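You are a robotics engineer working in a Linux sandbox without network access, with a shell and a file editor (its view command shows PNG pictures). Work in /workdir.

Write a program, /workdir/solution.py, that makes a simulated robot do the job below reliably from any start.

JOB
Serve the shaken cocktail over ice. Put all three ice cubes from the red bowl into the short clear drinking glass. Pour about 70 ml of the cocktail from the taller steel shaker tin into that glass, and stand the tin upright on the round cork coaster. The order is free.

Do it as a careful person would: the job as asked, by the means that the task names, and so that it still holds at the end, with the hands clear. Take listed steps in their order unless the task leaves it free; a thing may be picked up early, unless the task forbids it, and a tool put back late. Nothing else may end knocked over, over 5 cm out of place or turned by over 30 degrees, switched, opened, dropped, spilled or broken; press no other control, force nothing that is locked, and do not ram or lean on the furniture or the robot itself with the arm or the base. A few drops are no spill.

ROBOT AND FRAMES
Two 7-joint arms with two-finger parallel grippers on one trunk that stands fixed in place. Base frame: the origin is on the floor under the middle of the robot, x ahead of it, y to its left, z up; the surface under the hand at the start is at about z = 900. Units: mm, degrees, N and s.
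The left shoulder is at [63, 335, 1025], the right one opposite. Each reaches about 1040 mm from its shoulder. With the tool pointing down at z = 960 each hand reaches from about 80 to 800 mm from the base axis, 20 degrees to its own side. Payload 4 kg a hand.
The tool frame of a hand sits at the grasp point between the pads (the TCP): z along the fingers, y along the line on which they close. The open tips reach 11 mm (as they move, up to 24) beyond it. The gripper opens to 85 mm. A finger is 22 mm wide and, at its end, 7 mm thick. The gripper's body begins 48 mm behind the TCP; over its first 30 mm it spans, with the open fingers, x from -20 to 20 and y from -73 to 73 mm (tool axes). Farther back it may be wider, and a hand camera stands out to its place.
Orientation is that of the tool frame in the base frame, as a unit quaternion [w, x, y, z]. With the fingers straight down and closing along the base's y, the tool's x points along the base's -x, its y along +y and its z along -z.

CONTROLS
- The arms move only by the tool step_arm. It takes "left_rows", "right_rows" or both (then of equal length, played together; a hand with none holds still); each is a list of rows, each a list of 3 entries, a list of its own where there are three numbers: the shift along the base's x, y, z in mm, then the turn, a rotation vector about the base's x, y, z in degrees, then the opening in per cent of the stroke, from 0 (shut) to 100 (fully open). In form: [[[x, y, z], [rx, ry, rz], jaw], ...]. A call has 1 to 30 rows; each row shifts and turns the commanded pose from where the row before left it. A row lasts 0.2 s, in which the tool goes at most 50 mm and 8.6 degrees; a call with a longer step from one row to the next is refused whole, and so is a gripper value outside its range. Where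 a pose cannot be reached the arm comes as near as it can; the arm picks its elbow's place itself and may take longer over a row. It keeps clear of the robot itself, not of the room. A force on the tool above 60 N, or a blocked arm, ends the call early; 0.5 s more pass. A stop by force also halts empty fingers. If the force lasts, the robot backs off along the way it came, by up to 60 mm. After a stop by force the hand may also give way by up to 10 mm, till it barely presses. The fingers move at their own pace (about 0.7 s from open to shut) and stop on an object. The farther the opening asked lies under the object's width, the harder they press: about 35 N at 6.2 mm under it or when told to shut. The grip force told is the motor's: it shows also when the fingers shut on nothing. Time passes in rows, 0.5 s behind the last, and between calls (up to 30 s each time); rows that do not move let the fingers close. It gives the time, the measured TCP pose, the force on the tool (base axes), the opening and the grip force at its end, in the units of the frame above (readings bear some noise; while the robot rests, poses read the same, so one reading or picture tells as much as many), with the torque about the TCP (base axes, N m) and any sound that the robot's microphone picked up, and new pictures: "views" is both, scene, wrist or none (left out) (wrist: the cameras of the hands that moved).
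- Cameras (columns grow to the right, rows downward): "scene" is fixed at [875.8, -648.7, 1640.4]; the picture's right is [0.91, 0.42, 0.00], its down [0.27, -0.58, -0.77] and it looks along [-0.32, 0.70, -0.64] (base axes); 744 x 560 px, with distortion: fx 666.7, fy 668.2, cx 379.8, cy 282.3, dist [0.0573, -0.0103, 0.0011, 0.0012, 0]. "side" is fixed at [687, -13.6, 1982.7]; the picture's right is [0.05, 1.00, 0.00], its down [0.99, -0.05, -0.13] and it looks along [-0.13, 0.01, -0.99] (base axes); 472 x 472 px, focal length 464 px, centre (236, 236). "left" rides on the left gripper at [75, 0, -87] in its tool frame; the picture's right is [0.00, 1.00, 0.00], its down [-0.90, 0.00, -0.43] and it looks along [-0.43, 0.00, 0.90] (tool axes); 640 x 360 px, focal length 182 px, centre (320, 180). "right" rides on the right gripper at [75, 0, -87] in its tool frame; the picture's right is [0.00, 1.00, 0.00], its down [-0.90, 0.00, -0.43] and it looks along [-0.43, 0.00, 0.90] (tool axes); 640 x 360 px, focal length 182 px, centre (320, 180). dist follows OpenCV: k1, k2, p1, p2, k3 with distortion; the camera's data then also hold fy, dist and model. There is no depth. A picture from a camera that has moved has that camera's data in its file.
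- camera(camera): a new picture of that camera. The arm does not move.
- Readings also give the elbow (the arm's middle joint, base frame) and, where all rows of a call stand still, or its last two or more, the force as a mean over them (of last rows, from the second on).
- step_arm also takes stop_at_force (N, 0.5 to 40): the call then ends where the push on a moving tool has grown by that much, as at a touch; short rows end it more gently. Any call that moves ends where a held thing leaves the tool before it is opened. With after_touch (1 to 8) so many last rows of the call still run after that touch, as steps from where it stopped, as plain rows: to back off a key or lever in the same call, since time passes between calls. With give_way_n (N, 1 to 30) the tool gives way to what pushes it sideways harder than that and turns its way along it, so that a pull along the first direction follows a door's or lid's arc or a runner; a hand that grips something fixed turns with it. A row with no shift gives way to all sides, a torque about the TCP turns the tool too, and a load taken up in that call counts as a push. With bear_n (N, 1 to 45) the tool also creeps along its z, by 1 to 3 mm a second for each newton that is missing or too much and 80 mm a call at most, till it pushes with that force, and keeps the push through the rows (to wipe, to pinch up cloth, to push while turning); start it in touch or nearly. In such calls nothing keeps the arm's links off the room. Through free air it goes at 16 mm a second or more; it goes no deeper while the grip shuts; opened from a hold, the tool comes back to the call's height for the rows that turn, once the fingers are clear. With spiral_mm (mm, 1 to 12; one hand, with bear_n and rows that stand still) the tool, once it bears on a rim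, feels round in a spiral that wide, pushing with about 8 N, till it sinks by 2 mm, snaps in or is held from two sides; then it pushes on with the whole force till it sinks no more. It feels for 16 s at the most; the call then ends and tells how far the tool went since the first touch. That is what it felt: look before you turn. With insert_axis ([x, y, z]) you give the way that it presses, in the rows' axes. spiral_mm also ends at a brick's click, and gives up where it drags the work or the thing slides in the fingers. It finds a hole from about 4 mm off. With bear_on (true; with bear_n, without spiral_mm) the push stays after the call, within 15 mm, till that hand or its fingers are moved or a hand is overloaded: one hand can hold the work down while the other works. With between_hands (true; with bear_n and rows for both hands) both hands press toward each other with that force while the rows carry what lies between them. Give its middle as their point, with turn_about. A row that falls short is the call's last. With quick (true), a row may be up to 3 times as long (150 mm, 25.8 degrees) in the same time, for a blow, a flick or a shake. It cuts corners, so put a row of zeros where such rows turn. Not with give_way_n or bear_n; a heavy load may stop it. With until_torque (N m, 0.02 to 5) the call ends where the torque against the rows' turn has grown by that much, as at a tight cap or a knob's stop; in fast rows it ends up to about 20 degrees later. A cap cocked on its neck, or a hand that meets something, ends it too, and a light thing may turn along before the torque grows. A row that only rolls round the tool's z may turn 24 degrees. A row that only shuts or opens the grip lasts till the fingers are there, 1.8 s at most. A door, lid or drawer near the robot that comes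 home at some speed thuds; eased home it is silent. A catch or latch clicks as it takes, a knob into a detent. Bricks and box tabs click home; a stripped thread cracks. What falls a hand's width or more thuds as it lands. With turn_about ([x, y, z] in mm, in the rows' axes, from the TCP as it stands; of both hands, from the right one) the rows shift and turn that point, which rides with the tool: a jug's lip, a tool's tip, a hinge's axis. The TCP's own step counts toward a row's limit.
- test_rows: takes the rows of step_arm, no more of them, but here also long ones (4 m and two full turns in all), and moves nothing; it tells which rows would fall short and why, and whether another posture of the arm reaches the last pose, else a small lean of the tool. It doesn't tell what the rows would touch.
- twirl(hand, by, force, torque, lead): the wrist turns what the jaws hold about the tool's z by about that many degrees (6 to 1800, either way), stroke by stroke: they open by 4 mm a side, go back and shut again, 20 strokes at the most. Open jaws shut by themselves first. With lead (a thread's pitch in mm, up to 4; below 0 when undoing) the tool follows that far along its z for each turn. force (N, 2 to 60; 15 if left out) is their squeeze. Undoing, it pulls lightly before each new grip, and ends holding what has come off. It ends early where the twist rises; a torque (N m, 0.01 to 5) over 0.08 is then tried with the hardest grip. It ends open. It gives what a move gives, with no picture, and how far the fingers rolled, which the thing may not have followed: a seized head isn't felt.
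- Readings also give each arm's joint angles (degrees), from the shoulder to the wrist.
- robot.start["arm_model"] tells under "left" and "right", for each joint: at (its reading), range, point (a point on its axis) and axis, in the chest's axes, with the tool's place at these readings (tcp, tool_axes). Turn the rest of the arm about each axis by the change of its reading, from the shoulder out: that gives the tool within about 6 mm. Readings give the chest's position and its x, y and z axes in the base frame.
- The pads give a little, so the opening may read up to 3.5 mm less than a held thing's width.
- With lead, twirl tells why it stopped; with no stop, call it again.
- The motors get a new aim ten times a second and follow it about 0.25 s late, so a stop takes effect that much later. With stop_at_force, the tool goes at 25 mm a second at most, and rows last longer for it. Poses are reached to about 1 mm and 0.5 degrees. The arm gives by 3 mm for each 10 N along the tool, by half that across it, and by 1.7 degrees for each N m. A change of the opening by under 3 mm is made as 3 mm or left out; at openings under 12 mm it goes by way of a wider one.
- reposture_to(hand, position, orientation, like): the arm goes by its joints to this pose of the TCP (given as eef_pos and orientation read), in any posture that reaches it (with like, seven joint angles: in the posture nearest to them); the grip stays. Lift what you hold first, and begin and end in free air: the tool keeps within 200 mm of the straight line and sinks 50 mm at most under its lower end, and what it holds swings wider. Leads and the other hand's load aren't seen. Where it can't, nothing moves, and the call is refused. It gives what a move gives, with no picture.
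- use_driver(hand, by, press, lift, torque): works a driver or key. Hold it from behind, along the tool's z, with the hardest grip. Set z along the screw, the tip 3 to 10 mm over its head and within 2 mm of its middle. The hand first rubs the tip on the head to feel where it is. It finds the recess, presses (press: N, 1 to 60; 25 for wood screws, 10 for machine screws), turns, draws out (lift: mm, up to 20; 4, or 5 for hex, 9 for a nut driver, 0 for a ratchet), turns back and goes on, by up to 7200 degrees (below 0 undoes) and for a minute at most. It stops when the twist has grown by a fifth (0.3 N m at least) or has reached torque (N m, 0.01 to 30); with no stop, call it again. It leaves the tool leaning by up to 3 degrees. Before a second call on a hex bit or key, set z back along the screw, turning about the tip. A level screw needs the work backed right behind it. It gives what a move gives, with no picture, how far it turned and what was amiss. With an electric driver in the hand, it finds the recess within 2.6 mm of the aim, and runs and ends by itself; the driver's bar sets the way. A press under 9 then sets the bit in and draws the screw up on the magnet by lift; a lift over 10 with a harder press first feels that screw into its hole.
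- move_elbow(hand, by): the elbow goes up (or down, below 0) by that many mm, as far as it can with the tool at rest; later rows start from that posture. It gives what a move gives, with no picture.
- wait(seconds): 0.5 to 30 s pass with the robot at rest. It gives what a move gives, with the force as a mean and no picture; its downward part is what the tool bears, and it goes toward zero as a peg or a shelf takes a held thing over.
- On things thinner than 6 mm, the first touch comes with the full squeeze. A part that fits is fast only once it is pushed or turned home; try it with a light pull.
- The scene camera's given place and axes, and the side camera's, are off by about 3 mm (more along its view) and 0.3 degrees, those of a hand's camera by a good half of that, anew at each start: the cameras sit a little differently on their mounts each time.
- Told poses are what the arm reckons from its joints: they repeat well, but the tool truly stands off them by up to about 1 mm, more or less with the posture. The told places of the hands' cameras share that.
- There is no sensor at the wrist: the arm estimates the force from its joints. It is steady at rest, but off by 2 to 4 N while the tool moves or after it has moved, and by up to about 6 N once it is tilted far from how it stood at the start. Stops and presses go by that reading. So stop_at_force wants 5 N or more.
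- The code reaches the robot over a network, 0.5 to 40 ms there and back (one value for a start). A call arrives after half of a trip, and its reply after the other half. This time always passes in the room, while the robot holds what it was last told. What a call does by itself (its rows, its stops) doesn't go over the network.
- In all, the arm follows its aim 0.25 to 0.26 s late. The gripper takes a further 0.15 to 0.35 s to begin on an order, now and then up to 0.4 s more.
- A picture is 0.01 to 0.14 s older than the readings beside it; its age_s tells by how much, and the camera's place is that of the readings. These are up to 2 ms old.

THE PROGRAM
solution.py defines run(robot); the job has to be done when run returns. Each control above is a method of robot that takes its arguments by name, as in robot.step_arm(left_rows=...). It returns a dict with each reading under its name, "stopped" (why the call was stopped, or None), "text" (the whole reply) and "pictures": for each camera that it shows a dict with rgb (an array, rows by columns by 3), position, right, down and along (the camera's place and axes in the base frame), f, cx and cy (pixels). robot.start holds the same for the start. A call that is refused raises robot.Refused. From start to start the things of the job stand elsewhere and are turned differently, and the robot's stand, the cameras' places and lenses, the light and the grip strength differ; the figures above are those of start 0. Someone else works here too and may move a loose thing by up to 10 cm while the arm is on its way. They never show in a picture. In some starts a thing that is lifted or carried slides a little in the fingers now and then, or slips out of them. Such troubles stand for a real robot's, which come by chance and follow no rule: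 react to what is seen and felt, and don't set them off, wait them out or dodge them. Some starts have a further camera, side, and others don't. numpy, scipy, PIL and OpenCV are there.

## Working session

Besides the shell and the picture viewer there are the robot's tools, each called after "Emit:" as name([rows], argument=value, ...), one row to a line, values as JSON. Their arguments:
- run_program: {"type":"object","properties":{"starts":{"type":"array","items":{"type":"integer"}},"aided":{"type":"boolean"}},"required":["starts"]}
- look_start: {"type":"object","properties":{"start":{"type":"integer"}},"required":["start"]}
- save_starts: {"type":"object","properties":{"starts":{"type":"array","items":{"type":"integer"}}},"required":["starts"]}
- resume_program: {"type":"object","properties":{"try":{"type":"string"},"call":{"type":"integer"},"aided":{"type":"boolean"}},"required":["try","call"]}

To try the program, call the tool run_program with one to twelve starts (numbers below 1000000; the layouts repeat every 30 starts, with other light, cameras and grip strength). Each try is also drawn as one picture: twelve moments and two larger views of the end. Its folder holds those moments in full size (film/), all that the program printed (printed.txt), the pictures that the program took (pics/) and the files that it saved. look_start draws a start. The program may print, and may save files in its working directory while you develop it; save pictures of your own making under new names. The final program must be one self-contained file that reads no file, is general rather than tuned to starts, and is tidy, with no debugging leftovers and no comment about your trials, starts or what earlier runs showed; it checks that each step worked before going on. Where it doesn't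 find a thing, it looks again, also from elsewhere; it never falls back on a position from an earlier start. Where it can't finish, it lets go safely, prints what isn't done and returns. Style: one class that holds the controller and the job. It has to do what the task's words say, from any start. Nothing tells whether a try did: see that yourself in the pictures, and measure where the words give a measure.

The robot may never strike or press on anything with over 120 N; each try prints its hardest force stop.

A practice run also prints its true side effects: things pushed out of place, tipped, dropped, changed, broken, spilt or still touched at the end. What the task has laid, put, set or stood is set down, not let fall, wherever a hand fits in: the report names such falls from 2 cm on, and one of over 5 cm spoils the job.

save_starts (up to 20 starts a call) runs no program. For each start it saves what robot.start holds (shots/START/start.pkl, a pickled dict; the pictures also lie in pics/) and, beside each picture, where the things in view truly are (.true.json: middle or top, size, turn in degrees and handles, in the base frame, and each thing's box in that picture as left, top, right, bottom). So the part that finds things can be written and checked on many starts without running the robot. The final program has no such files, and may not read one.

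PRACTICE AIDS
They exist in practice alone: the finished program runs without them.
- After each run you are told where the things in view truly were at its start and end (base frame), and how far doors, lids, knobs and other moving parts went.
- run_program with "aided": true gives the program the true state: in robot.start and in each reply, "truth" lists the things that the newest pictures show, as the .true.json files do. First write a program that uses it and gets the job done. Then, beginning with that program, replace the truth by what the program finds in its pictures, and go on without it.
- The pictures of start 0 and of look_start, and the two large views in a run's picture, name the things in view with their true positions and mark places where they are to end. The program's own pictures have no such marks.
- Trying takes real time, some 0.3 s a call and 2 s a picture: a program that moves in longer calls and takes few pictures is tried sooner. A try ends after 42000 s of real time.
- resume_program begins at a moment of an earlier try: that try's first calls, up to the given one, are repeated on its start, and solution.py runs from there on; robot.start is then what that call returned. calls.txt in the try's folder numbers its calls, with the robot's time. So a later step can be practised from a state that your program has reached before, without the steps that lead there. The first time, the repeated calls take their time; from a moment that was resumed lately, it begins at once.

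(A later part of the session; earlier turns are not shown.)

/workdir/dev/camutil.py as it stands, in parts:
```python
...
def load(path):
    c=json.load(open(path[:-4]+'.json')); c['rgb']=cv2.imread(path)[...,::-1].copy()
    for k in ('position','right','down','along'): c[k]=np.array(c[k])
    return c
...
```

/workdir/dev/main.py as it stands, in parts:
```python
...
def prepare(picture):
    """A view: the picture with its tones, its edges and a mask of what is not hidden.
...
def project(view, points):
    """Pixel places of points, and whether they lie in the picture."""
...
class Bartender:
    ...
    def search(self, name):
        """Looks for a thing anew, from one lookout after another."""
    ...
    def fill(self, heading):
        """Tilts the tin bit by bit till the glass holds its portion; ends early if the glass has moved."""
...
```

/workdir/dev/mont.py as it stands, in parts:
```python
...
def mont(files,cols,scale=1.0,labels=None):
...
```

Emit:
run_program(starts=[60,64,66,69,73,74])

```text
start 60: the program ran to its end; ended at 278 s after 188 calls; force stops 0; side effects: none; picture: runs/030_start60/film.png
truly, at the start (base frame, mm): ice cube middle [629.0, -250.0, 916.0], turned 90.0 degrees; cocktail glass middle [866.0, 164.0, 958.0], turned 48.0 degrees; ice cube middle [658.0, -247.0, 916.0], turned 90.0 degrees; ice cube middle [598.0, -250.0, 917.0], turned 90.0 degrees; large shaker tin middle [467.0, 157.0, 989.0], turned -92.0 degrees; coaster middle [678.0, 121.0, 903.0], turned 29.0 degrees; rosemary sprig middle [453.0, 264.0, 904.0], turned -30.0 degrees; cocktail strainer middle [507.0, -115.0, 908.0], turned 116.0 degrees; rosemary sprig middle [464.0, 309.0, 922.0], turned 166.0 degrees; rosemary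 sprig middle [508.0, 249.0, 909.0], turned -11.0 degrees; rosemary sprig middle [448.0, 314.0, 904.0], turned -53.0 degrees; rosemary sprig middle [508.0, 307.0, 922.0], turned -100.0 degrees; rosemary sprig middle [486.0, 308.0, 913.0], turned 175.0 degrees; rosemary sprig middle [490.0, 304.0, 904.0], turned -54.0 degrees; rosemary sprig middle [482.0, 332.0, 911.0], turned 174.0 degrees; black pestle middle [407.0, -428.0, 946.0], turned 123.0 degrees
truly, at the end (base frame, mm): cocktail glass middle [866.0, 164.0, 958.0], turned 48.0 degrees; ice cube middle [865.0, 150.0, 956.0], turned 177.0 degrees; large shaker tin middle [676.0, 122.0, 995.0], turned -120.0 degrees; coaster middle [678.0, 121.0, 903.0], turned 29.0 degrees; cocktail strainer middle [507.0, -115.0, 908.0], turned 116.0 degrees; red ice bowl middle [628.0, -247.0, 948.0], turned 90.0 degrees; rosemary sprig middle [453.0, 264.0, 904.0], turned -30.0 degrees; rosemary sprig middle [508.0, 249.0, 909.0], turned -11.0 degrees; black pestle middle [407.0, -428.0, 946.0], turned 123.0 degrees; rosemary sprig middle [464.0, 309.0, 922.0], turned 166.0 degrees; rosemary sprig middle [508.0, 307.0, 922.0], turned -100.0 degrees; rosemary sprig middle [391.0, -443.0, 934.0], turned 117.0 degrees; rosemary sprig middle [486.0, 308.0, 913.0], turned 175.0 degrees; rosemary sprig middle [490.0, 304.0, 904.0], turned -54.0 degrees; rosemary sprig middle [448.0, 314.0, 904.0], turned -53.0 degrees; rosemary sprig middle [534.0, 297.0, 904.0], turned -55.0 degrees
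t=277.8 poured 69.4 served 3 coaster True side True

start 64: the program ran to its end; ended at 249 s after 176 calls; force stops 0; side effects: none; picture: runs/030_start64/film.png
truly, at the start (base frame, mm): ice cube middle [629.0, -250.0, 916.0], turned 90.0 degrees; cocktail glass middle [638.0, 127.0, 958.0], turned 106.0 degrees; ice cube middle [658.0, -247.0, 916.0], turned 90.0 degrees; ice cube middle [598.0, -250.0, 917.0], turned 90.0 degrees; large shaker tin middle [427.0, 65.0, 989.0], turned 139.0 degrees; coaster middle [769.0, 226.0, 903.0], turned -125.0 degrees; rosemary sprig middle [391.0, -443.0, 934.0], turned 117.0 degrees; black pestle middle [407.0, -428.0, 946.0], turned 123.0 degrees; small shaker tin middle [513.0, -582.0, 970.0], turned 90.0 degrees; white mortar middle [416.0, -444.0, 925.0], turned 90.0 degrees; rosemary sprig middle [453.0, 264.0, 904.0], turned -30.0 degrees; rosemary sprig middle [508.0, 249.0, 909.0], turned -11.0 degrees; rosemary sprig middle [464.0, 309.0, 922.0], turned 166.0 degrees; rosemary sprig middle [508.0, 307.0, 922.0], turned -100.0 degrees; rosemary sprig middle [448.0, 314.0, 904.0], turned -53.0 degrees; rosemary sprig middle [486.0, 308.0, 913.0], turned 175.0 degrees
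truly, at the end (base frame, mm): ice cube middle [625.0, 121.0, 952.0], turned 117.0 degrees; cocktail glass middle [638.0, 127.0, 958.0], turned 106.0 degrees; ice cube middle [651.0, 133.0, 946.0], turned 113.0 degrees; large shaker tin middle [765.0, 228.0, 995.0], turned 84.0 degrees; coaster middle [769.0, 226.0, 903.0], turned -125.0 degrees; cocktail strainer middle [507.0, -115.0, 908.0], turned 116.0 degrees; red ice bowl middle [628.0, -247.0, 948.0], turned 90.0 degrees; black pestle middle [407.0, -428.0, 946.0], turned 123.0 degrees; rosemary sprig middle [464.0, 309.0, 922.0], turned 166.0 degrees; rosemary sprig middle [453.0, 264.0, 904.0], turned -30.0 degrees; rosemary sprig middle [508.0, 307.0, 922.0], turned -100.0 degrees; rosemary sprig middle [508.0, 249.0, 909.0], turned -11.0 degrees; rosemary sprig middle [486.0, 308.0, 913.0], turned 175.0 degrees; rosemary sprig middle [448.0, 314.0, 904.0], turned -53.0 degrees; rosemary sprig middle [482.0, 332.0, 911.0], turned 174.0 degrees; rosemary sprig middle [490.0, 304.0, 904.0], turned -54.0 degrees
t=248.4 poured 72.9 served 3 coaster True side True

start 66: the program ran to its end; ended at 238 s after 173 calls; force stops 0; side effects: none; picture: runs/030_start66/film.png
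truly, at the start (base frame, mm): ice cube middle [579.0, -200.0, 916.0], turned 90.0 degrees; cocktail glass middle [611.0, 151.0, 958.0], turned 149.0 degrees; ice cube middle [608.0, -197.0, 916.0], turned 90.0 degrees; ice cube middle [548.0, -200.0, 917.0], turned 90.0 degrees; large shaker tin middle [405.0, 111.0, 989.0], turned -36.0 degrees; coaster middle [841.0, 209.0, 903.0], turned 57.0 degrees; cocktail strainer middle [457.0, -66.0, 908.0], turned 116.0 degrees; black pestle middle [357.0, -378.0, 946.0], turned 123.0 degrees; rosemary sprig middle [341.0, -393.0, 934.0], turned 117.0 degrees; red ice bowl middle [578.0, -197.0, 948.0], turned 90.0 degrees; white mortar middle [366.0, -394.0, 925.0], turned 90.0 degrees; rosemary sprig middle [403.0, 314.0, 904.0], turned -30.0 degrees; rosemary sprig middle [458.0, 299.0, 909.0], turned -11.0 degrees; rosemary sprig middle [414.0, 358.0, 922.0], turned 166.0 degrees; rosemary sprig middle [458.0, 357.0, 922.0], turned -100.0 degrees; rosemary sprig middle [437.0, 357.0, 913.0], turned 175.0 degrees
truly, at the end (base frame, mm): cocktail glass middle [611.0, 150.0, 958.0], turned 149.0 degrees; ice cube middle [617.0, 138.0, 962.0], turned 113.0 degrees; large shaker tin middle [840.0, 207.0, 995.0], turned -26.0 degrees; coaster middle [841.0, 209.0, 903.0], turned 56.0 degrees; red ice bowl middle [575.0, -199.0, 948.0], turned 87.0 degrees; cocktail strainer middle [457.0, -66.0, 908.0], turned 116.0 degrees; black pestle middle [357.0, -378.0, 946.0], turned 123.0 degrees; rosemary sprig middle [341.0, -393.0, 934.0], turned 117.0 degrees; wooden muddler middle [530.0, -383.0, 921.0], turned -86.0 degrees; white mortar middle [366.0, -394.0, 925.0], turned 90.0 degrees; rosemary sprig middle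 [458.0, 299.0, 909.0], turned -11.0 degrees; rosemary sprig middle [403.0, 314.0, 904.0], turned -30.0 degrees; rosemary sprig middle [414.0, 358.0, 922.0], turned 166.0 degrees; rosemary sprig middle [458.0, 357.0, 922.0], turned -100.0 degrees; rosemary sprig middle [437.0, 357.0, 913.0], turned 175.0 degrees; stripped rosemary stalk middle [665.0, -135.0, 901.0], turned -115.0 degrees
t=238.2 poured 79.8 served 3 coaster True side True

start 69: the program ran to its end; ended at 250 s after 173 calls; force stops 0; side effects: none; picture: runs/030_start69/film.png
truly, at the start (base frame, mm): ice cube middle [529.0, -200.0, 916.0], turned 90.0 degrees; cocktail glass middle [655.0, 146.0, 958.0], turned -6.0 degrees; ice cube middle [558.0, -197.0, 916.0], turned 90.0 degrees; ice cube middle [498.0, -200.0, 917.0], turned 90.0 degrees; large shaker tin middle [428.0, 182.0, 989.0], turned -103.0 degrees; coaster middle [769.0, 247.0, 903.0], turned 78.0 degrees; cocktail strainer middle [407.0, -66.0, 908.0], turned 116.0 degrees; red ice bowl middle [528.0, -197.0, 948.0], turned 90.0 degrees; rosemary sprig middle [408.0, 299.0, 909.0], turned -11.0 degrees; rosemary sprig middle [353.0, 314.0, 904.0], turned -30.0 degrees; rosemary sprig middle [408.0, 357.0, 922.0], turned -100.0 degrees; black pestle middle [307.0, -378.0, 946.0], turned 123.0 degrees; rosemary sprig middle [364.0, 358.0, 922.0], turned 166.0 degrees; rosemary sprig middle [387.0, 357.0, 913.0], turned 175.0 degrees; rosemary sprig middle [291.0, -393.0, 934.0], turned 117.0 degrees; rosemary sprig middle [390.0, 353.0, 904.0], turned -54.0 degrees
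truly, at the end (base frame, mm): cocktail glass middle [655.0, 146.0, 958.0], turned -6.0 degrees; ice cube middle [668.0, 149.0, 954.0], turned 106.0 degrees; large shaker tin middle [773.0, 248.0, 995.0], turned -148.0 degrees; coaster middle [769.0, 247.0, 903.0], turned 78.0 degrees; red ice bowl middle [529.0, -198.0, 948.0], turned 91.0 degrees; cocktail strainer middle [407.0, -66.0, 908.0], turned 116.0 degrees; wooden muddler middle [480.0, -383.0, 921.0], turned -86.0 degrees; black pestle middle [307.0, -378.0, 946.0], turned 123.0 degrees; stripped rosemary stalk middle [615.0, -135.0, 901.0], turned -115.0 degrees; rosemary sprig middle [408.0, 299.0, 909.0], turned -11.0 degrees; rosemary sprig middle [408.0, 357.0, 922.0], turned -100.0 degrees; rosemary sprig middle [353.0, 314.0, 904.0], turned -30.0 degrees; rosemary sprig middle [364.0, 358.0, 922.0], turned 166.0 degrees; white mortar middle [316.0, -394.0, 925.0], turned 90.0 degrees; whiskey bottle middle [504.0, 480.0, 1058.0], turned 68.0 degrees; rosemary sprig middle [387.0, 357.0, 913.0], turned 175.0 degrees
t=249.3 poured 71.2 served 3 coaster True side True

start 73: the program ran to its end; ended at 12 s after 6 calls; force stops 0; side effects: none; picture: runs/030_start73/film.png
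truly, at the start (base frame, mm): ice cube middle [629.0, -300.0, 916.0], turned 90.0 degrees; cocktail glass middle [644.0, 131.0, 958.0], turned -78.0 degrees; ice cube middle [658.0, -297.0, 916.0], turned 90.0 degrees; ice cube middle [598.0, -300.0, 917.0], turned 90.0 degrees; large shaker tin middle [410.0, 74.0, 989.0], turned -167.0 degrees; coaster middle [892.0, 92.0, 903.0], turned 86.0 degrees; rosemary sprig middle [453.0, 214.0, 904.0], turned -30.0 degrees; rosemary sprig middle [464.0, 259.0, 922.0], turned 166.0 degrees; rosemary sprig middle [508.0, 199.0, 909.0], turned -11.0 degrees; rosemary sprig middle [448.0, 264.0, 904.0], turned -53.0 degrees; cocktail strainer middle [507.0, -165.0, 908.0], turned 116.0 degrees; rosemary sprig middle [508.0, 257.0, 922.0], turned -100.0 degrees; rosemary sprig middle [486.0, 258.0, 913.0], turned 175.0 degrees; rosemary sprig middle [490.0, 254.0, 904.0], turned -54.0 degrees; rosemary sprig middle [482.0, 282.0, 911.0], turned 174.0 degrees; rosemary sprig middle [534.0, 247.0, 904.0], turned -55.0 degrees
truly, at the end (base frame, mm): ice cube middle [629.0, -300.0, 916.0], turned 90.0 degrees; cocktail glass middle [644.0, 131.0, 958.0], turned -78.0 degrees; ice cube middle [658.0, -297.0, 916.0], turned 90.0 degrees; ice cube middle [598.0, -300.0, 917.0], turned 90.0 degrees; large shaker tin middle [410.0, 74.0, 989.0], turned -167.0 degrees; coaster middle [892.0, 92.0, 903.0], turned 86.0 degrees; cocktail strainer middle [507.0, -165.0, 908.0], turned 116.0 degrees; red ice bowl middle [628.0, -297.0, 948.0], turned 90.0 degrees; rosemary sprig middle [453.0, 214.0, 904.0], turned -30.0 degrees; rosemary sprig middle [464.0, 259.0, 922.0], turned 166.0 degrees; rosemary sprig middle [508.0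, 199.0, 909.0], turned -11.0 degrees; rosemary sprig middle [508.0, 257.0, 922.0], turned -100.0 degrees; rosemary sprig middle [448.0, 264.0, 904.0], turned -53.0 degrees; rosemary sprig middle [486.0, 258.0, 913.0], turned 175.0 degrees; rosemary sprig middle [490.0, 254.0, 904.0], turned -54.0 degrees; rosemary sprig middle [482.0, 282.0, 911.0], turned 174.0 degrees
Stopped: it found no way there; nothing moved
While letting go: the left hand didn't get through: it fell short
Not done: the glass holds about 0 ml instead of 70
Not done: only 0 of 3 ice cubes were put into the glass
Not done: the tin isn't on the coaster
t=11.7 poured 0.0 served 0 coaster False side True

start 74: the program ran to its end; ended at 201 s after 147 calls; force stops 0; side effects: none; picture: runs/030_start74/film.png
truly, at the start (base frame, mm): ice cube middle [529.0, -200.0, 916.0], turned 90.0 degrees; cocktail glass middle [713.0, 148.0, 958.0], turned -133.0 degrees; ice cube middle [558.0, -197.0, 916.0], turned 90.0 degrees; ice cube middle [498.0, -200.0, 917.0], turned 90.0 degrees; large shaker tin middle [435.0, 169.0, 989.0], turned -20.0 degrees; coaster middle [751.0, 294.0, 903.0], turned 130.0 degrees; cocktail strainer middle [407.0, -66.0, 908.0], turned 116.0 degrees; red ice bowl middle [528.0, -197.0, 948.0], turned 90.0 degrees; rosemary sprig middle [353.0, 314.0, 904.0], turned -30.0 degrees; rosemary sprig middle [408.0, 299.0, 909.0], turned -11.0 degrees; rosemary sprig middle [364.0, 358.0, 922.0], turned 166.0 degrees; rosemary sprig middle [408.0, 357.0, 922.0], turned -100.0 degrees; rosemary sprig middle [387.0, 357.0, 913.0], turned 175.0 degrees; rosemary sprig middle [348.0, 364.0, 904.0], turned -53.0 degrees; rosemary sprig middle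 [390.0, 353.0, 904.0], turned -54.0 degrees; rosemary sprig middle [382.0, 382.0, 911.0], turned 174.0 degrees
truly, at the end (base frame, mm): ice cube middle [529.0, -200.0, 916.0], turned 90.0 degrees; cocktail glass middle [713.0, 148.0, 958.0], turned -133.0 degrees; ice cube middle [558.0, -197.0, 916.0], turned 90.0 degrees; ice cube middle [498.0, -200.0, 917.0], turned 90.0 degrees; large shaker tin middle [435.0, 168.0, 989.0], turned -37.0 degrees; coaster middle [751.0, 294.0, 903.0], turned 130.0 degrees; red ice bowl middle [528.0, -197.0, 948.0], turned 90.0 degrees; cocktail strainer middle [407.0, -66.0, 908.0], turned 116.0 degrees; wooden muddler middle [480.0, -383.0, 921.0], turned -86.0 degrees; black pestle middle [307.0, -378.0, 946.0], turned 123.0 degrees; stripped rosemary stalk middle [615.0, -135.0, 901.0], turned -115.0 degrees; rosemary sprig middle [408.0, 299.0, 909.0], turned -11.0 degrees; rosemary sprig middle [408.0, 357.0, 922.0], turned -100.0 degrees; rosemary sprig middle [291.0, -393.0, 934.0], turned 117.0 degrees; rosemary sprig middle [353.0, 314.0, 904.0], turned -30.0 degrees; rosemary sprig middle [364.0, 358.0, 922.0], turned 166.0 degrees
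Stopped: couldn't stand the tin on the coaster
Not done: only 0 of 3 ice cubes were put into the glass
Not done: the tin isn't on the coaster
t=201.2 poured 71.2 served 0 coaster False side True
```

```bash
cd /workdir; python dev/brief.py '030*' 2>/dev/null | cut -c1-330 | head -90; echo; cat runs/030_start73/log.txt | cut -c1-250; cat runs/030_start73/calls.txt | cut -c1-300
```

```text
== 030_start60
 rooms take_tin:41 plan_pour:16 plan_pour:17 plan_drop:24 plan_stan:30 put_on_co:45 grip_cube:53 plan_drop:25 deliver_c:22 grip_cube:76 plan_drop:26 deliver_c:29 grip_cube:104 plan_drop:27 deliver_c:23 plan_drop:25 deliver_c:17 watch ['20', '21']
 sight ti71 ti71 gl74 gl81 gl84 gl86 co07 ti70 bo64 bo59 gl48 gl45 bo62 bo56 gl38 gl41 bo61 bo58 gl36 gl40 gl45
 level 1 27 53 76 53 74 69 | cork ['0.82 n 1485', '0.64 n 443'] | change ['2.68', '2.67', '2.91'] | cubes [['0.27', '0.25', '0.23'], ['0.25', '0.24'], ['0.22']]
 slips <0,0,1.5 p-0.5> <0,0,-0.2 p0.0> <-0,0,-0.5 p0.0> <0,0,1.2 p0.0> <0,0,-0.5 p0.0> w ['32.00', '31.70', '31.70']
  !  245.7   confirm(glass,[view]) -> False {'tin': '[677.46, 125.21]', 'glass': '[865.0, 161.0]', 'bowl': '[626.0, -246.0]', 'coaster': '[678.0, 124.0]'}
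  !  245.7   start_over(glass)
  !  245.7    search(glass)
  !  254.5    search -> None {'tin': '[677.46, 125.21]', 'glass': '[866.0, 170.0]', 'bowl': '[626.0, -246.0]', 'coaster': '[678.0, 124.0]'}
== 030_start64
 rooms take_tin:73 plan_pour:57 plan_pour:57 plan_drop:54 plan_stan:25 put_on_co:88 grip_cube:98 plan_drop:54 deliver_c:34 grip_cube:50 plan_drop:55 deliver_c:35 grip_cube:88 plan_drop:55 deliver_c:34 watch ['52', '53']
 sight ti71 ti64 gl78 gl88 gl86 gl86 co68 ti82 bo63 bo74 gl60 gl47 bo65 bo77 gl60 gl45 bo66 bo77 gl59 gl45
 level 28 47 52 74 65 78 72 | cork ['0.76 n 1248', '0.71 n 385'] | change ['2.29', '2.39', '1.97'] | cubes [['0.25', '0.21', '0.15'], ['0.16', '0.15'], ['0.09']]
 slips <3,0,-1.7 p-0.5> <-1,0,0.3 p0.5> <2,0,0.5 p-0.5> <0,0,-0.2 p0.0> <0,0,0.2 p0.0> w ['31.50', '31.90', '31.50']
== 030_start66
 rooms take_tin:70 plan_pour:76 plan_pour:80 plan_drop:66 plan_stan:35 put_on_co:75 grip_cube:88 plan_drop:68 deliver_c:34 grip_cube:110 plan_drop:68 deliver_c:34 grip_cube:138 plan_drop:68 deliver_c:33 watch ['55', '54']
 sight ti68 ti68 gl77 gl88 gl86 gl88 co78 ti69 bo63 bo71 gl60 gl56 bo62 bo66 gl58 gl50 bo61 bo65 gl57 gl48
 level 23 49 65 62 76 79 | cork ['0.71 n 1872', '0.44 n 297'] | change ['2.22', '2.18', '2.35'] | cubes [['0.33', '0.29', '0.28'], ['0.29', '0.28'], ['0.29']]
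 slips <1,0,-0.5 p-0.5> <0,0,-0.2 p0.0> <0,0,0.2 p0.0> <-2,0,0.5 p0.5> <1,0,-0.2 p-0.5> w ['32.00', '31.70', '31.70']
== 030_start69
 rooms take_tin:50 plan_pour:2 plan_pour:79 plan_drop:65 plan_stan:13 put_on_co:103 grip_cube:159 plan_drop:62 deliver_c:33 grip_cube:152 plan_drop:64 deliver_c:33 grip_cube:128 plan_drop:64 deliver_c:32 watch ['43', '61']
 sight ti78 ti78 gl92 gl97 gl97 gl97 co88 ti87 bo72 bo85 gl68 gl50 bo72 bo85 gl68 gl53 bo72 bo81 gl68 gl50
 level 5 19 34 59 64 72 71 | cork ['0.87 n 1369', '0.75 n 490'] | change ['2.90', '2.50', '2.53'] | cubes [['0.27', '0.22', '0.22'], ['0.23', '0.2'], ['0.25']]
 slips <1,0,1.0 p-1.0> <0,0,-0.2 p0.0> <0,0,0.0 p0.0> <-0,0,0.2 p0.0> <0,0,0.2 p0.0> w ['31.60', '31.60', '32.00']
== 030_start73
 rooms  watch []
 sight 
 level  | cork [] | change [] | cubes []
 slips  w []
  !    7.5 let_go()
  !   11.7  move(left,<400,200,1260.0 h10 p40.0 r0.0>) -> it fell short at <372,124,1235.0 h142 p83.3 r-15.6> F[0.2, -0.4, -0.6] w85.3 
  !   11.7 let_go -> None
== 030_start74
 rooms take_tin:99 plan_pour:94 plan_pour:69 plan_drop:54 plan_stan:29 put_on_co:107 plan_stan:27 put_on_co:108 plan_stan:32 put_on_co:113 plan_stan:31 put_on_co:113 plan_stan:31 put_on_co:113 plan_stan:31 put_on_co:113 plan_stan:31 put_on_co:113 plan_stan:66 watch ['70', '71']
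 sight ti82 ti81 gl91 gl08 gl09 gl09 co81 co83 co80 co85 co82 co81 co83
 level 24 44 59 71 64 79 71 | cork ['0.28 n 1500', '0.38 n 1472', '0.31 n 399', '0.60 n 1457', '0.21 n 341', '0.57 n 1391', '0.23 n 321', '0.57 n 1394', '0.24 n 322', '0.58 n 1403', '0.18 n 334', '0.57 n 1419', '0.10 n 314'] | change [] | cubes []
 slips <3,0,-1.0 p-0.5> <0,0,-0.2 p0.0> <-1,0,0.3 p0.5> <1,0,0.5 p-0.5> <0,0,-0.2 p0.0> <0,0,-0.2 p0.0> <0,0,0.5 p0.0> <0,0,-0.2 p0.0> <1,0,2.5 p0.5> <-2,0,3.8 p1.0> <0,0,-0.2 p0.0> <-0,0,0.5 p0.0> <1,0,-0.5 p0.0> <-2,0,0.3 p0.5> <2,0,-0.2 p-0.5> <-2,0,0.3 p0.5> <2,0,-0.5 p-0.5> <-2,0,0.3 p0.5> w []
  !  110.2  start_over(coaster,[left,<743,293,1150.6 h10 p20.5 r0.0>])
  !  112.0 put_on_coaster -> False
  !  121.2  start_over(coaster,[left,<742,292,1151.1 h10 p20.5 r0.0>])
  !  122.8 put_on_coaster -> False
  !  132.4  start_over(coaster,[left,<742,292,1150.8 h5 p20.5 r0.0>])
  !  134.0 put_on_coaster -> False
  !  143.2  start_over(coaster,[left,<741,292,1144.3 h5 p19.0 r0.0>])
  !  144.8 put_on_coaster -> False
  !  153.8  start_over(coaster,[left,<741,292,1144.1 h5 p19.0 r0.0>])
  !  155.4 put_on_coaster -> False
  !  164.6  start_over(coaster,[left,<741,292,1144.2 h5 p18.5 r0.0>])
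  !  166.4 put_on_coaster -> False
  !  175.6  start_over(coaster,[left,<741,292,1144.2 h5 p18.5 r0.0>])
  !  177.4 put_on_coaster -> False
  !  177.4 let_go()
  !  201.2 let_go -> None

   0.0 survey()
   7.5  reposture(right,<450,-200,1220.0 h25 p45.0 r0.0>) -> None
   7.5 let_go()
   8.2  move(right,<450,-200,1220.1 h25 p45.1 r-0.0>) -> None at <450,-200,1219.9 h25 p45.1 r-0.0> F[-0.2, -0.9, 0.3] w85.3 
   8.9  move(right,<450,-200,1220.0 h25 p45.0 r0.0>) -> None at <450,-200,1219.9 h25 p45.1 r-0.0> F[-0.2, -0.9, 0.3] w85.3 
   9.7  move(left,<363,99,1230.0 h-180 p90.0 r-0.1>) -> None at <364,99,1229.4 h-180 p89.9 r-0.1> F[-1.4, -0.7, -0.9] w85.3 
  11.7  move(left,<400,200,1260.0 h10 p40.0 r0.0>) -> it fell short at <372,124,1235.0 h142 p83.3 r-15.6> F[0.2, -0.4, -0.6] w85.3 
  11.7 let_go -> None
1 7.5 s reposture_to
2 8.2 s step_arm
3 8.9 s step_arm
4 9.7 s step_arm
5 11.7 s step_arm
```

```bash
cd /workdir; python - <<'E'
import pickle,glob,numpy as np
for s in sorted(int(p.split('/')[1]) for p in glob.glob('shots/*/start.pkl')):
    d=pickle.load(open(f'shots/{s}/start.pkl','rb'))
    print(s,d['left_eef_pos'],d['right_eef_pos'],np.round(d['left_joint angles']).astype(int).tolist(),np.round(d['right_joint angles']).astype(int).tolist(),np.round(d['chest position']).tolist(), d['chest axes'][0][1])
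E
python - <<'E'
import pickle
d=pickle.load(open('/workdir/shots/0/start.pkl','rb'))
for h in ('left','right'): print(h,d['arm_model'][h]['range'])
E
```

```text
0 [343.2, 153.4, 1226.2] [348.9, -141.4, 1226.1] [28, 5, -4, 68, 0, 107, 148] [30, 6, -4, 67, 0, 107, 146] [-0.0, 0.0, 1025.0] 0.0004
1 [352.1, 133.9, 1226.3] [327.5, -184.5, 1226.7] [29, 7, -6, 66, 1, 107, 146] [31, 0, 2, 73, 0, 107, 152] [-0.0, -0.0, 1025.0] 0.0
2 [355.5, 122.5, 1226.1] [337.6, -164.8, 1226.2] [31, 8, -5, 64, 1, 108, 144] [29, 3, -1, 70, 0, 107, 150] [-0.0, -0.0, 1025.0] 0.0
3 [352.4, 131.8, 1226.2] [325.8, -188.9, 1226.2] [30, 7, -5, 65, 1, 107, 145] [34, 0, 7, 74, 0, 107, 152] [-0.0, 0.0, 1025.0] 0.0
4 [355.7, 121.9, 1226.0] [343.1, -154.5, 1226.1] [31, 9, -5, 64, 1, 108, 144] [28, 4, -4, 69, 0, 107, 148] [-0.0, -0.0, 1025.0] 0.0
5 [350.4, 137.9, 1225.5] [337.7, -165.3, 1225.7] [28, 7, -7, 66, 1, 107, 146] [30, 3, 0, 70, 0, 107, 150] [0.0, -0.0, 1025.0] 0.0004
6 [344.4, 151.2, 1250.4] [345.3, -149.7, 1226.0] [24, 6, -9, 62, 1, 112, 147] [29, 5, -4, 68, 0, 107, 148] [0.0, 0.0, 1025.0] 0.0
7 [349.8, 138.3, 1226.2] [350.1, -137.6, 1226.2] [19, 7, -17, 66, 2, 107, 144] [30, 7, -4, 66, 0, 107, 146] [0.0, 0.0, 1025.0] 0.0
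8 [360.7, 106.8, 1226.1] [331.1, -179.1, 1225.7] [35, 10, -2, 62, 0, 108, 143] [31, 1, 2, 72, 0, 107, 151] [0.0, 0.0, 1025.0] 0.0
9 [348.1, 142.9, 1225.7] [360.1, -108.3, 1249.4] [24, 6, -11, 67, 1, 107, 146] [34, 12, -3, 56, 1, 113, 143] [0.0, -0.0, 1025.0] 0.0
10 [362.9, 98.4, 1226.1] [313.5, -207.3, 1226.2] [36, 11, -2, 60, 0, 108, 142] [78, -6, 46, 77, 4, 107, 149] [0.0, 0.0, 1025.0] 0.0
11 [344.1, 151.4, 1225.9] [340.5, -160.2, 1257.6] [27, 5, -6, 68, 0, 107, 148] [29, 5, -2, 62, 0, 113, 149] [-0.0, -0.0, 1025.0] 0.0
12 [323.8, 191.2, 1225.9] [364.9, -90.4, 1225.9] [36, -1, 8, 74, 0, 107, 152] [36, 12, -2, 59, 0, 108, 142] [-0.0, 0.0, 1025.0] 0.0004
13 [364.7, 91.1, 1226.2] [340.3, -160.0, 1225.9] [38, 12, 0, 59, 0, 108, 142] [29, 4, -2, 70, 0, 107, 149] [-0.0, 0.0, 1025.0] 0.0
14 [341.6, 157.2, 1226.2] [359.9, -111.7, 1256.9] [30, 4, -2, 69, 0, 107, 149] [32, 12, -6, 54, 1, 114, 143] [-0.0, 0.0, 1025.0] 0.0
15 [360.4, 108.2, 1226.0] [340.7, -159.6, 1226.2] [34, 10, -3, 62, 1, 108, 143] [29, 4, -3, 69, 0, 107, 149] [-0.0, 0.0, 1025.0] 0.0004
16 [355.0, 125.4, 1226.3] [339.0, -160.8, 1225.5] [33, 8, -2, 65, 0, 107, 145] [29, 4, -3, 70, 0, 107, 149] [-0.0, 0.0, 1025.0] 0.0004
17 [350.1, 137.4, 1226.2] [352.3, -131.6, 1225.8] [30, 7, -5, 66, 1, 107, 146] [31, 7, -3, 65, 0, 107, 146] [0.0, -0.0, 1025.0] 0.0004
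18 [359.2, 111.5, 1225.6] [349.7, -141.2, 1226.3] [33, 10, -4, 62, 1, 108, 143] [30, 6, -4, 67, 1, 107, 147] [0.0, -0.0, 1025.0] 0.0004
19 [355.7, 121.2, 1225.9] [313.4, -571.6, 1226.0] [32, 9, -4, 64, 1, 108, 144] [-15, 7, 35, 67, -4, 107, -131] [-0.0, 0.0, 1025.0] 0.0004
20 [357.9, 116.5, 1226.8] [289.2, -594.8, 1226.1] [32, 9, -4, 63, 1, 108, 144] [-25, 7, 29, 67, -3, 107, -127] [0.0, 0.0, 1025.0] 0.0
21 [353.9, 127.7, 1226.1] [345.1, -150.6, 1226.1] [31, 8, -4, 65, 1, 107, 145] [29, 5, -4, 68, 0, 107, 148] [0.0, -0.0, 1025.0] 0.0
22 [358.4, 114.1, 1252.3] [329.7, -180.7, 1225.9] [34, 11, -3, 56, 0, 113, 144] [28, 1, -1, 72, 0, 107, 151] [0.0, -0.0, 1025.0] 0.0004
23 [341.3, 156.8, 1226.8] [318.3, -565.9, 1226.3] [29, 4, -3, 69, 0, 107, 148] [-14, 7, 35, 67, -4, 107, -132] [0.0, 0.0, 1025.0] 0.0004
24 [361.6, 103.7, 1226.4] [269.3, -610.6, 1226.0] [38, 11, 1, 61, 0, 108, 144] [-47, 7, 8, 66, -1, 107, -125] [0.0, -0.0, 1025.0] 0.0004
25 [323.5, 191.4, 1226.2] [359.7, -108.9, 1225.8] [28, 0, 1, 74, 0, 107, 152] [34, 10, -3, 62, 0, 108, 143] [0.0, -0.0, 1025.0] 0.0004
26 [342.4, 153.7, 1226.1] [358.2, -114.1, 1225.8] [20, 5, -14, 68, 1, 107, 147] [32, 10, -4, 63, 1, 108, 144] [0.0, -0.0, 1025.0] 0.0
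27 [336.4, 168.6, 1226.6] [352.5, -132.1, 1225.7] [30, 2, 0, 71, 0, 107, 150] [31, 7, -3, 65, 0, 107, 146] [0.0, 0.0, 1025.0] 0.0004
28 [342.9, 154.7, 1225.9] [344.4, -151.6, 1225.9] [27, 4, -5, 69, 0, 107, 148] [28, 5, -4, 68, 0, 107, 148] [-0.0, 0.0, 1025.0] 0.0
29 [348.8, 140.0, 1225.7] [343.8, -152.5, 1249.4] [28, 6, -7, 67, 1, 107, 146] [30, 6, -2, 63, 0, 111, 148] [0.0, 0.0, 1025.0] 0.0
30 [336.3, 167.3, 1225.9] [325.2, -188.6, 1225.7] [28, 3, -2, 71, 0, 107, 150] [30, 0, 2, 74, 0, 107, 152] [0.0, 0.0, 1025.0] 0.0
31 [347.9, 144.9, 1226.5] [326.9, -186.5, 1225.6] [29, 6, -4, 67, 0, 107, 147] [28, 0, 0, 73, 0, 107, 152] [-0.0, 0.0, 1025.0] 0.0
32 [349.4, 139.2, 1226.0] [294.5, -590.4, 1225.6] [32, 6, -2, 66, 0, 107, 147] [-37, 7, 14, 66, -2, 107, -130] [-0.0, 0.0, 1025.0] 0.0
33 [362.0, 101.5, 1226.2] [333.0, -175.2, 1226.2] [31, 11, -8, 61, 2, 108, 142] [32, 2, 2, 72, 0, 107, 151] [0.0, 0.0, 1025.0] 0.0
34 [346.0, 146.9, 1225.8] [322.6, -193.5, 1226.1] [24, 6, -10, 68, 1, 107, 146] [43, -1, 15, 74, 0, 107, 152] [0.0, 0.0, 1025.0] 0.0
35 [369.3, 72.9, 1226.2] [291.3, -591.7, 1225.7] [37, 15, -4, 56, 1, 109, 140] [-31, 6, 21, 67, -2, 107, -128] [0.0, 0.0, 1025.0] 0.0
36 [330.9, 178.3, 1225.8] [335.6, -169.4, 1226.3] [24, 1, -5, 72, 0, 107, 151] [30, 2, 0, 71, 0, 107, 150] [0.0, -0.0, 1025.0] 0.0004
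37 [358.8, 113.6, 1225.9] [344.5, -150.6, 1226.4] [33, 10, -3, 63, 1, 108, 144] [29, 5, -3, 68, 0, 107, 148] [0.0, -0.0, 1025.0] 0.0004
38 [360.5, 105.3, 1225.9] [339.8, -160.8, 1226.5] [34, 11, -3, 62, 1, 108, 143] [28, 4, -3, 70, 0, 107, 149] [-0.0, -0.0, 1025.0] 0.0004
39 [345.1, 150.1, 1226.7] [341.8, -157.7, 1225.5] [27, 5, -6, 68, 0, 107, 147] [31, 4, 0, 69, 0, 107, 149] [-0.0, -0.0, 1025.0] 0.0004
100 [356.8, 119.0, 1246.8] [334.4, -172.6, 1251.4] [26, 10, -13, 58, 3, 112, 142] [30, 3, 0, 65, 0, 112, 150] [0.0, -0.0, 1025.0] 0.0004
257 [355.1, 124.6, 1226.0] [345.0, -149.6, 1226.1] [31, 8, -4, 64, 1, 108, 145] [29, 5, -4, 68, 0, 107, 148] [-0.0, -0.0, 1025.0] 0.0004
1001 [327.4, 184.8, 1226.0] [351.1, -135.4, 1249.2] [30, 0, 2, 73, 0, 107, 152] [31, 8, -4, 60, 1, 112, 146] [-0.0, -0.0, 1025.0] 0.0004
5003 [332.3, 177.1, 1226.0] [358.3, -114.8, 1226.2] [29, 2, 0, 72, 0, 107, 151] [35, 9, -1, 63, 0, 108, 144] [-0.0, -0.0, 1025.0] 0.0004
20011 [360.8, 104.5, 1225.9] [332.1, -176.4, 1226.1] [31, 11, -8, 61, 2, 108, 142] [32, 1, 2, 72, 0, 107, 151] [-0.0, 0.0, 1025.0] 0.0
77777 [354.9, 124.3, 1226.1] [343.0, -154.0, 1225.9] [33, 8, -2, 64, 0, 108, 145] [28, 5, -4, 68, 0, 107, 148] [-0.0, -0.0, 1025.0] 0.0
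123456 [332.5, 176.4, 1225.9] [340.7, -158.7, 1226.2] [32, 2, 3, 72, 0, 107, 151] [31, 4, 0, 69, 0, 107, 149] [-0.0, 0.0, 1025.0] 0.0004
500001 [346.7, 144.0, 1225.7] [320.9, -196.3, 1225.9] [28, 6, -6, 67, 1, 107, 147] [41, -2, 14, 75, 0, 107, 152] [0.0, -0.0, 1025.0] 0.0
900007 [349.0, 141.0, 1253.8] [353.0, -130.4, 1226.1] [25, 8, -10, 60, 2, 113, 146] [31, 8, -4, 65, 0, 107, 145] [0.0, 0.0, 1025.0] 0.0
999998 [352.3, 131.7, 1226.0] [320.4, -197.7, 1257.9] [24, 8, -12, 65, 2, 107, 144] [30, 0, 4, 67, 0, 113, 153] [0.0, 0.0, 1025.0] 0.0
left [[-175.0, 175.0], [-126.0, 126.0], [-175.0, 175.0], [2.0, 145.0], [-175.0, 175.0], [-117.0, 117.0], [-175.0, 175.0]]
right [[-175.0, 175.0], [-126.0, 126.0], [-175.0, 175.0], [2.0, 145.0], [-175.0, 175.0], [-117.0, 117.0], [-175.0, 175.0]]
```

View /workdir/runs/030_start73/film.png

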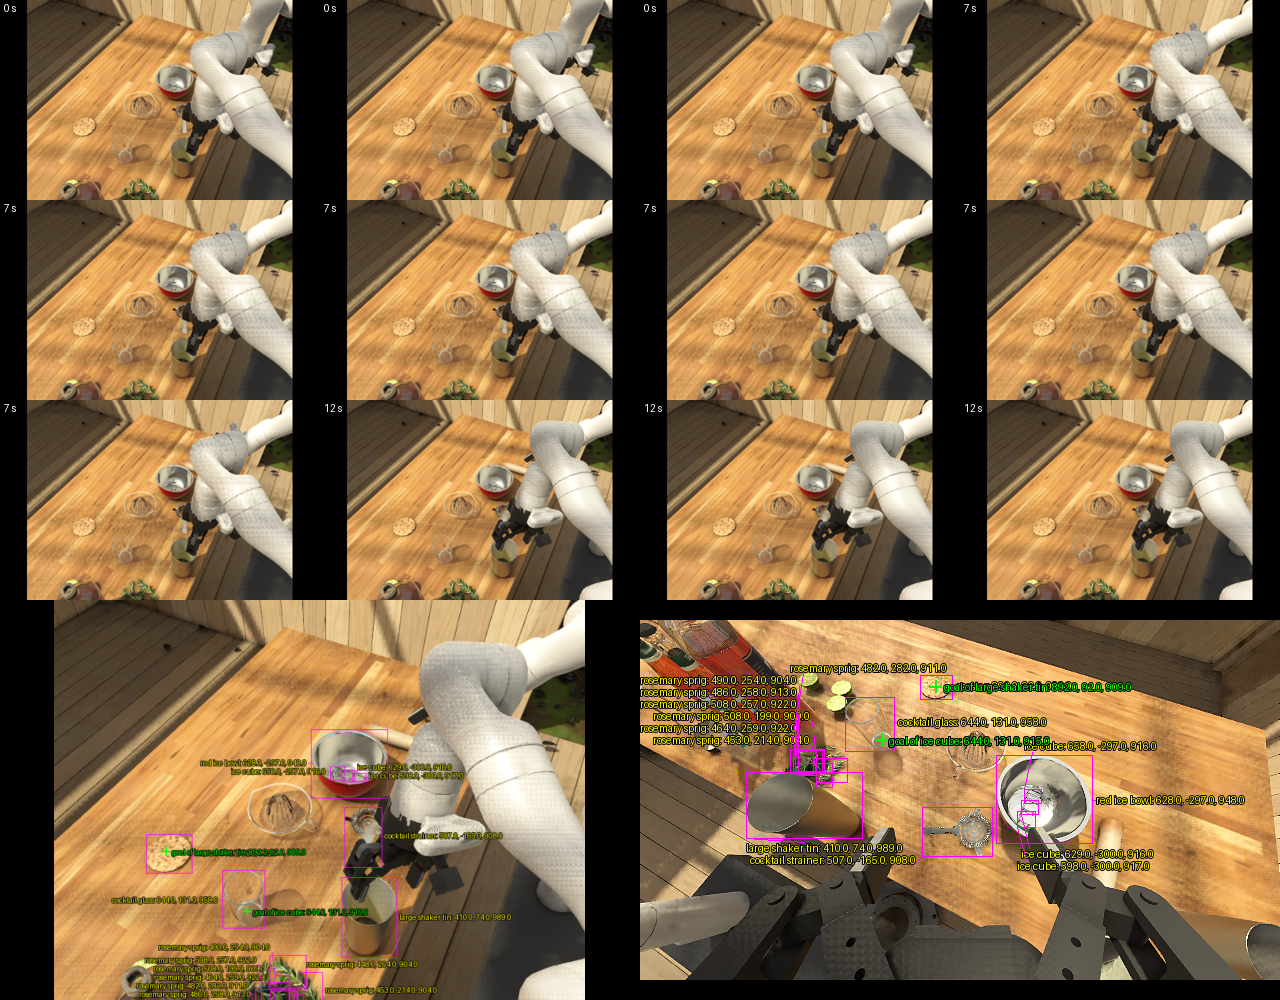

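```bash
cd /workdir; ls runs/030_start74/*.pkl | sed -n 10,40p | xargs -n1 basename | tr '\n' ' '; sed -n '/put_on_coaster()/,/put_on_coaster -> /p' runs/030_start74/log.txt | head -50 | cut -c1-220; cat dev/mont.py
```

```text
010_fill.pkl 011_fill.pkl 012_fill.pkl 013_fill.pkl 014_fill.pkl 015_fill.pkl 016_fill.pkl 017_fill.pkl 018_fill.pkl 019_fill.pkl 020_fill.pkl 021_fill.pkl 022_fill.pkl 023_check_grip.pkl 024_coaster_view.pkl 025_check_grip.pkl 026_coaster_view.pkl 027_check_grip.pkl 028_coaster_view.pkl 029_check_grip.pkl 030_coaster_view.pkl 031_coaster_view.pkl 032_check_grip.pkl 033_coaster_view.pkl 034_check_grip.pkl 035_coaster_view.pkl 036_coaster_view.pkl 037_check_grip.pkl 038_coaster_view.pkl 039_check_grip.pkl 040_coaster_view.pkl  103.8 put_on_coaster()
 103.8  plan_stand([752.0, 296.0],906.00) -> Choice(-2.0,room 29,[[0.0, 0.0],10,low])
 103.8  rank in put_on_coaster Choice(-19.1,room 107,None)
 106.0  move(right,<672,-3,1130.0 h75 p40.0 r0.0>) -> None at <671,-4,1129.3 h75 p39.8 r0.2> F[-2.7, -0.9, -2.0] w85.3 
 107.5  move(left,<744,295,1151.0 h10 p20.0 r0.0>,speed=120,turn=25) -> None at <744,294,1151.6 h10 p20.2 r-0.1> F[-0.2, -1.9, -3.9] w80.9 
 107.5  look #23 ('left',)
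 107.5  tin_slip(view,<752,295,1050.6 h10 p0.2 r-0.1>) -> <1,0,0.5 h-0 p-0.5 r0.0>
 107.5  look #24 ('right',)
 107.5     peak in sight [0.81,[750.0, 292.0]]
 107.5  confirm(coaster,[view],within=12) -> True {'tin': '[436.0, 170.0]', 'glass': '[711.0, 145.0]', 'bowl': '[528.0, -198.0]', 'coaster': '[750.0, 292.0]'}
 110.2  move(left,<743,293,1150.6 h10 p20.5 r0.0>,<743,293,1041.6 h10 p20.5 r0.0>,speed=80) -> None at <742,293,1040.8 h10 p20.2 r-0.1> F[1.0, -1.1, -3.2] w80.9 
 110.2  look #25 ('left',)
 110.2  tin_slip(view,<751,294,940.3 h10 p-0.3 r-0.1>) -> <0,0,-0.2 h-0 p0.0 r0.0>
 110.2  look #26 ('right',)
 110.2     cork 0.28 n 1500
 110.2  same_cork(view,view,[751.0, 294.0]) -> False
 110.2  start_over(coaster,[left,<743,293,1150.6 h10 p20.5 r0.0>])
 112.0   move(left,<743,293,1150.6 h10 p20.5 r0.0>) -> None at <743,292,1151.2 h10 p20.4 r-0.0> F[0.8, -1.4, -3.8] w80.9 
 112.0  start_over -> False
 112.0 put_on_coaster -> False
 112.0 put_on_coaster()
 112.0  plan_stand([751.0, 294.0],906.00) -> Choice(-2.4,room 27,[[0.0, 0.0],10,low])
 112.0  rank in put_on_coaster Choice(-19.1,room 108,None)
 113.7  move(right,<671,-5,1130.0 h75 p40.0 r0.0>) -> None at <671,-6,1130.7 h75 p40.2 r-0.1> F[-2.7, 0.5, -1.9] w85.3 
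 114.4  move(left,<743,293,1150.8 h10 p20.5 r0.0>,speed=120,turn=25) -> None at <743,293,1150.9 h10 p20.8 r-0.1> F[0.9, -1.4, -3.7] w80.9 
 114.4  look #27 ('left',)
 114.4  tin_slip(view,<751,294,1050.0 h10 p0.3 r-0.1>) -> <0,0,-0.2 h-0 p0.0 r0.0>
 114.4  look #28 ('right',)
 114.4     peak in sight [0.83,[750.0, 292.0]]
 114.4  confirm(coaster,[view],within=12) -> True {'tin': '[436.0, 170.0]', 'glass': '[711.0, 145.0]', 'bowl': '[528.0, -198.0]', 'coaster': '[750.0, 292.0]'}
 117.0  move(left,<742,292,1151.1 h10 p20.5 r0.0>,<742,292,1042.1 h10 p20.5 r0.0>,speed=80) -> None at <742,291,1041.0 h10 p20.4 r0.1> F[1.2, -1.4, -4.6] w80.9 
 117.0  look #29 ('left',)
 117.0  tin_slip(view,<751,293,939.9 h10 p-0.1 r0.1>) -> <0,0,0.5 h-0 p0.0 r0.0>
 117.0  look #30 ('right',)
 117.0     cork 0.38 n 1472
 117.0  same_cork(view,view,[750.5, 293.0]) -> True
 117.0  touch_down(<742,292,1006.6 h10 p20.5 r0.0>)
 118.3   move(left,<742,292,1020.6 h10 p20.5 r0.0>,speed=60) -> None at <742,292,1021.2 h10 p20.4 r0.1> F[0.9, -2.3, -1.7] w80.9 
 121.2   move(left,<742,292,992.6 h10 p20.5 r0.0>,speed=10,stop_at_force=6) -> stopped in row 12 (left hand): the force on the tool changed by as much as was asked; the commanded pose now lies on the row's line, as far a
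 121.2  touch_down -> None
 121.2  look #31 ('right',)
 121.2     cork 0.31 n 399
 121.2  same_cork(view,view,[750.5, 293.0]) -> False
 121.2  start_over(coaster,[left,<742,292,1151.1 h10 p20.5 r0.0>])
 122.8   move(left,<742,292,1151.1 h10 p20.5 r0.0>) -> None at <742,291,1150.6 h10 p21.0 r-0.1> F[-0.2, -1.4, -4.9] w80.9 
 122.8  start_over -> False
 122.8 put_on_coaster -> False
 122.8 put_on_coaster()
 122.8  plan_stand([750.5, 293.0],906.00) -> Choice(-2.6,room 32,[[0.0, 0.0],5,low])
 122.8  rank in put_on_coaster Choice(-18.0,room 113,None)
import sys,cv2,numpy as np
def mont(files,cols,scale=1.0,labels=None):
    ims=[cv2.imread(f) if isinstance(f,str) else f for f in files]
    ims=[cv2.resize(i,None,fx=scale,fy=scale,interpolation=cv2.INTER_AREA if scale<1 else cv2.INTER_CUBIC) for i in ims]
    h=max(i.shape[0] for i in ims);w=max(i.shape[1] for i in ims)
    rows=(len(ims)+cols-1)//cols
    out=np.zeros((rows*h,cols*w,3),np.uint8)
    for k,i in enumerate(ims):
        r,c=divmod(k,cols); out[r*h:r*h+i.shape[0],c*w:c*w+i.shape[1]]=i
        if labels: cv2.putText(out,str(labels[k]),(c*w+5,r*h+20),0,0.6,(0,255,255),2)
    return out
if __name__=='__main__':
    cv2.imwrite(sys.argv[1],mont(sys.argv[4:],int(sys.argv[2]),float(sys.argv[3]),[f.split('/')[-1][:-4] for f in sys.argv[4:]]))
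```

```bash
cd /workdir; cat > dev/ck.py <<'E'
import sys,pickle,cv2,numpy as np,glob
sys.path.insert(0,'dev')
import main as M
from mont import mont
ims=[];labs=[]
for run in sys.argv[1:]:
  for f in sorted(glob.glob(f'runs/{run}/*_coaster_view.pkl'))[:5]:
    d=pickle.load(open(f,'rb')); v=M.prepare(d['pictures']['right'])
    u,w,_=M.project(v,np.array([*d['places']['coaster'],906.]))
    u,w=int(u),int(w)
    im=cv2.copyMakeBorder(v['rgb'][...,::-1],60,60,60,60,cv2.BORDER_CONSTANT)[w:w+100,u:u+120]
    ims.append(im);labs.append(f.split('/')[-1][:3])
cv2.imwrite('view/a.png',mont(ims,5,2.5,labs))
E
python dev/ck.py 030_start74
```

```text
(no output)
```

View /workdir/view/a.png

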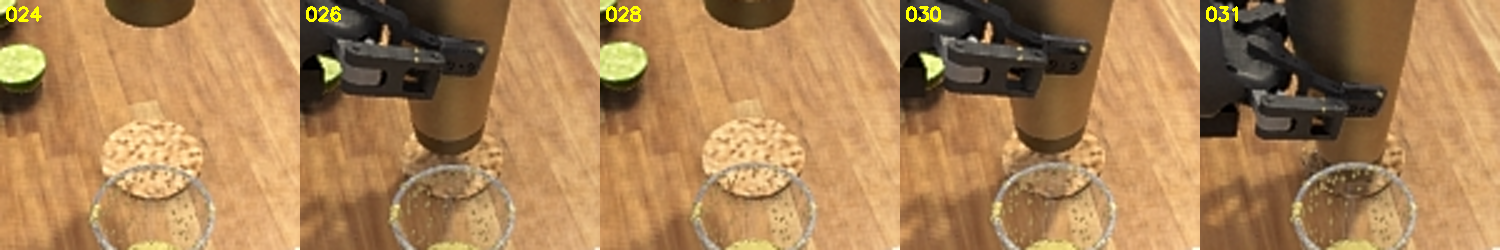

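```bash
cd /workdir; cat > dev/pours.py <<'E'
import sys,re,glob
for pat in sys.argv[1:]:
  for f in sorted(glob.glob(f'runs/{pat}/log.txt')):
    out=[];inside=False;tilt=None
    for l in open(f):
        if ' fill(' in l: inside=True
        if 'fill ->' in l: inside=False
        if not inside: continue
        m=re.search(r'move\(left,<.*? r(-?[\d.]+)>',l)
        if m: tilt=m.group(1)
        m=re.search(r'drink_level.*-> (.*)',l)
        if m and float(m.group(1))>0: out.append(f"{tilt}:{float(m.group(1)):.0f}")
    print(f.split('/')[1],' '.join(out))
E
python dev/pours.py '02[0-9]*' '030*'
```

```text
020_start11 
021_start27 
022_start20 
023_start27 
024_start27 
025_start1 78.0:26 80.0:41 81.3:57 81.9:72 73.9:70
025_start16 80.0:20 82.0:39 83.4:54 84.2:64 84.5:72 76.5:70
025_start38 76.0:13 78.0:27 80.0:48 81.0:66 81.3:70 73.3:66 81.6:77 73.6:72
025_start7 78.0:26 80.0:42 81.3:59 81.7:68 73.7:66 82.0:70 74.0:69
026_start38 
027_start7 
028_start10 80.0:12 82.0:35 83.4:53 84.1:59 84.5:64 84.8:78 76.8:76
028_start16 78.0:1 80.0:35 81.4:48 82.3:57 82.8:75 74.8:69
028_start3 78.0:22 79.9:43 81.0:49 81.8:76 73.8:64 82.1:75 74.1:73
028_start38 78.0:33 79.5:36 80.8:63 81.1:68 73.1:66 81.4:76 73.4:69
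030_start60 78.0:2 80.0:28 81.7:54 82.3:76 74.3:54 83.0:75 75.0:69
030_start64 78.0:29 79.6:47 80.6:53 81.2:75 73.2:66 81.5:78 73.5:73
030_start66 78.0:23 79.9:49 80.7:66 81.0:63 81.3:76 73.3:80
030_start69 76.0:6 78.0:19 80.0:34 81.4:59 81.9:64 82.2:73 74.2:71
030_start73 
030_start74 78.0:24 79.8:44 80.9:59 81.3:71 73.3:64 81.6:80 73.6:71
```

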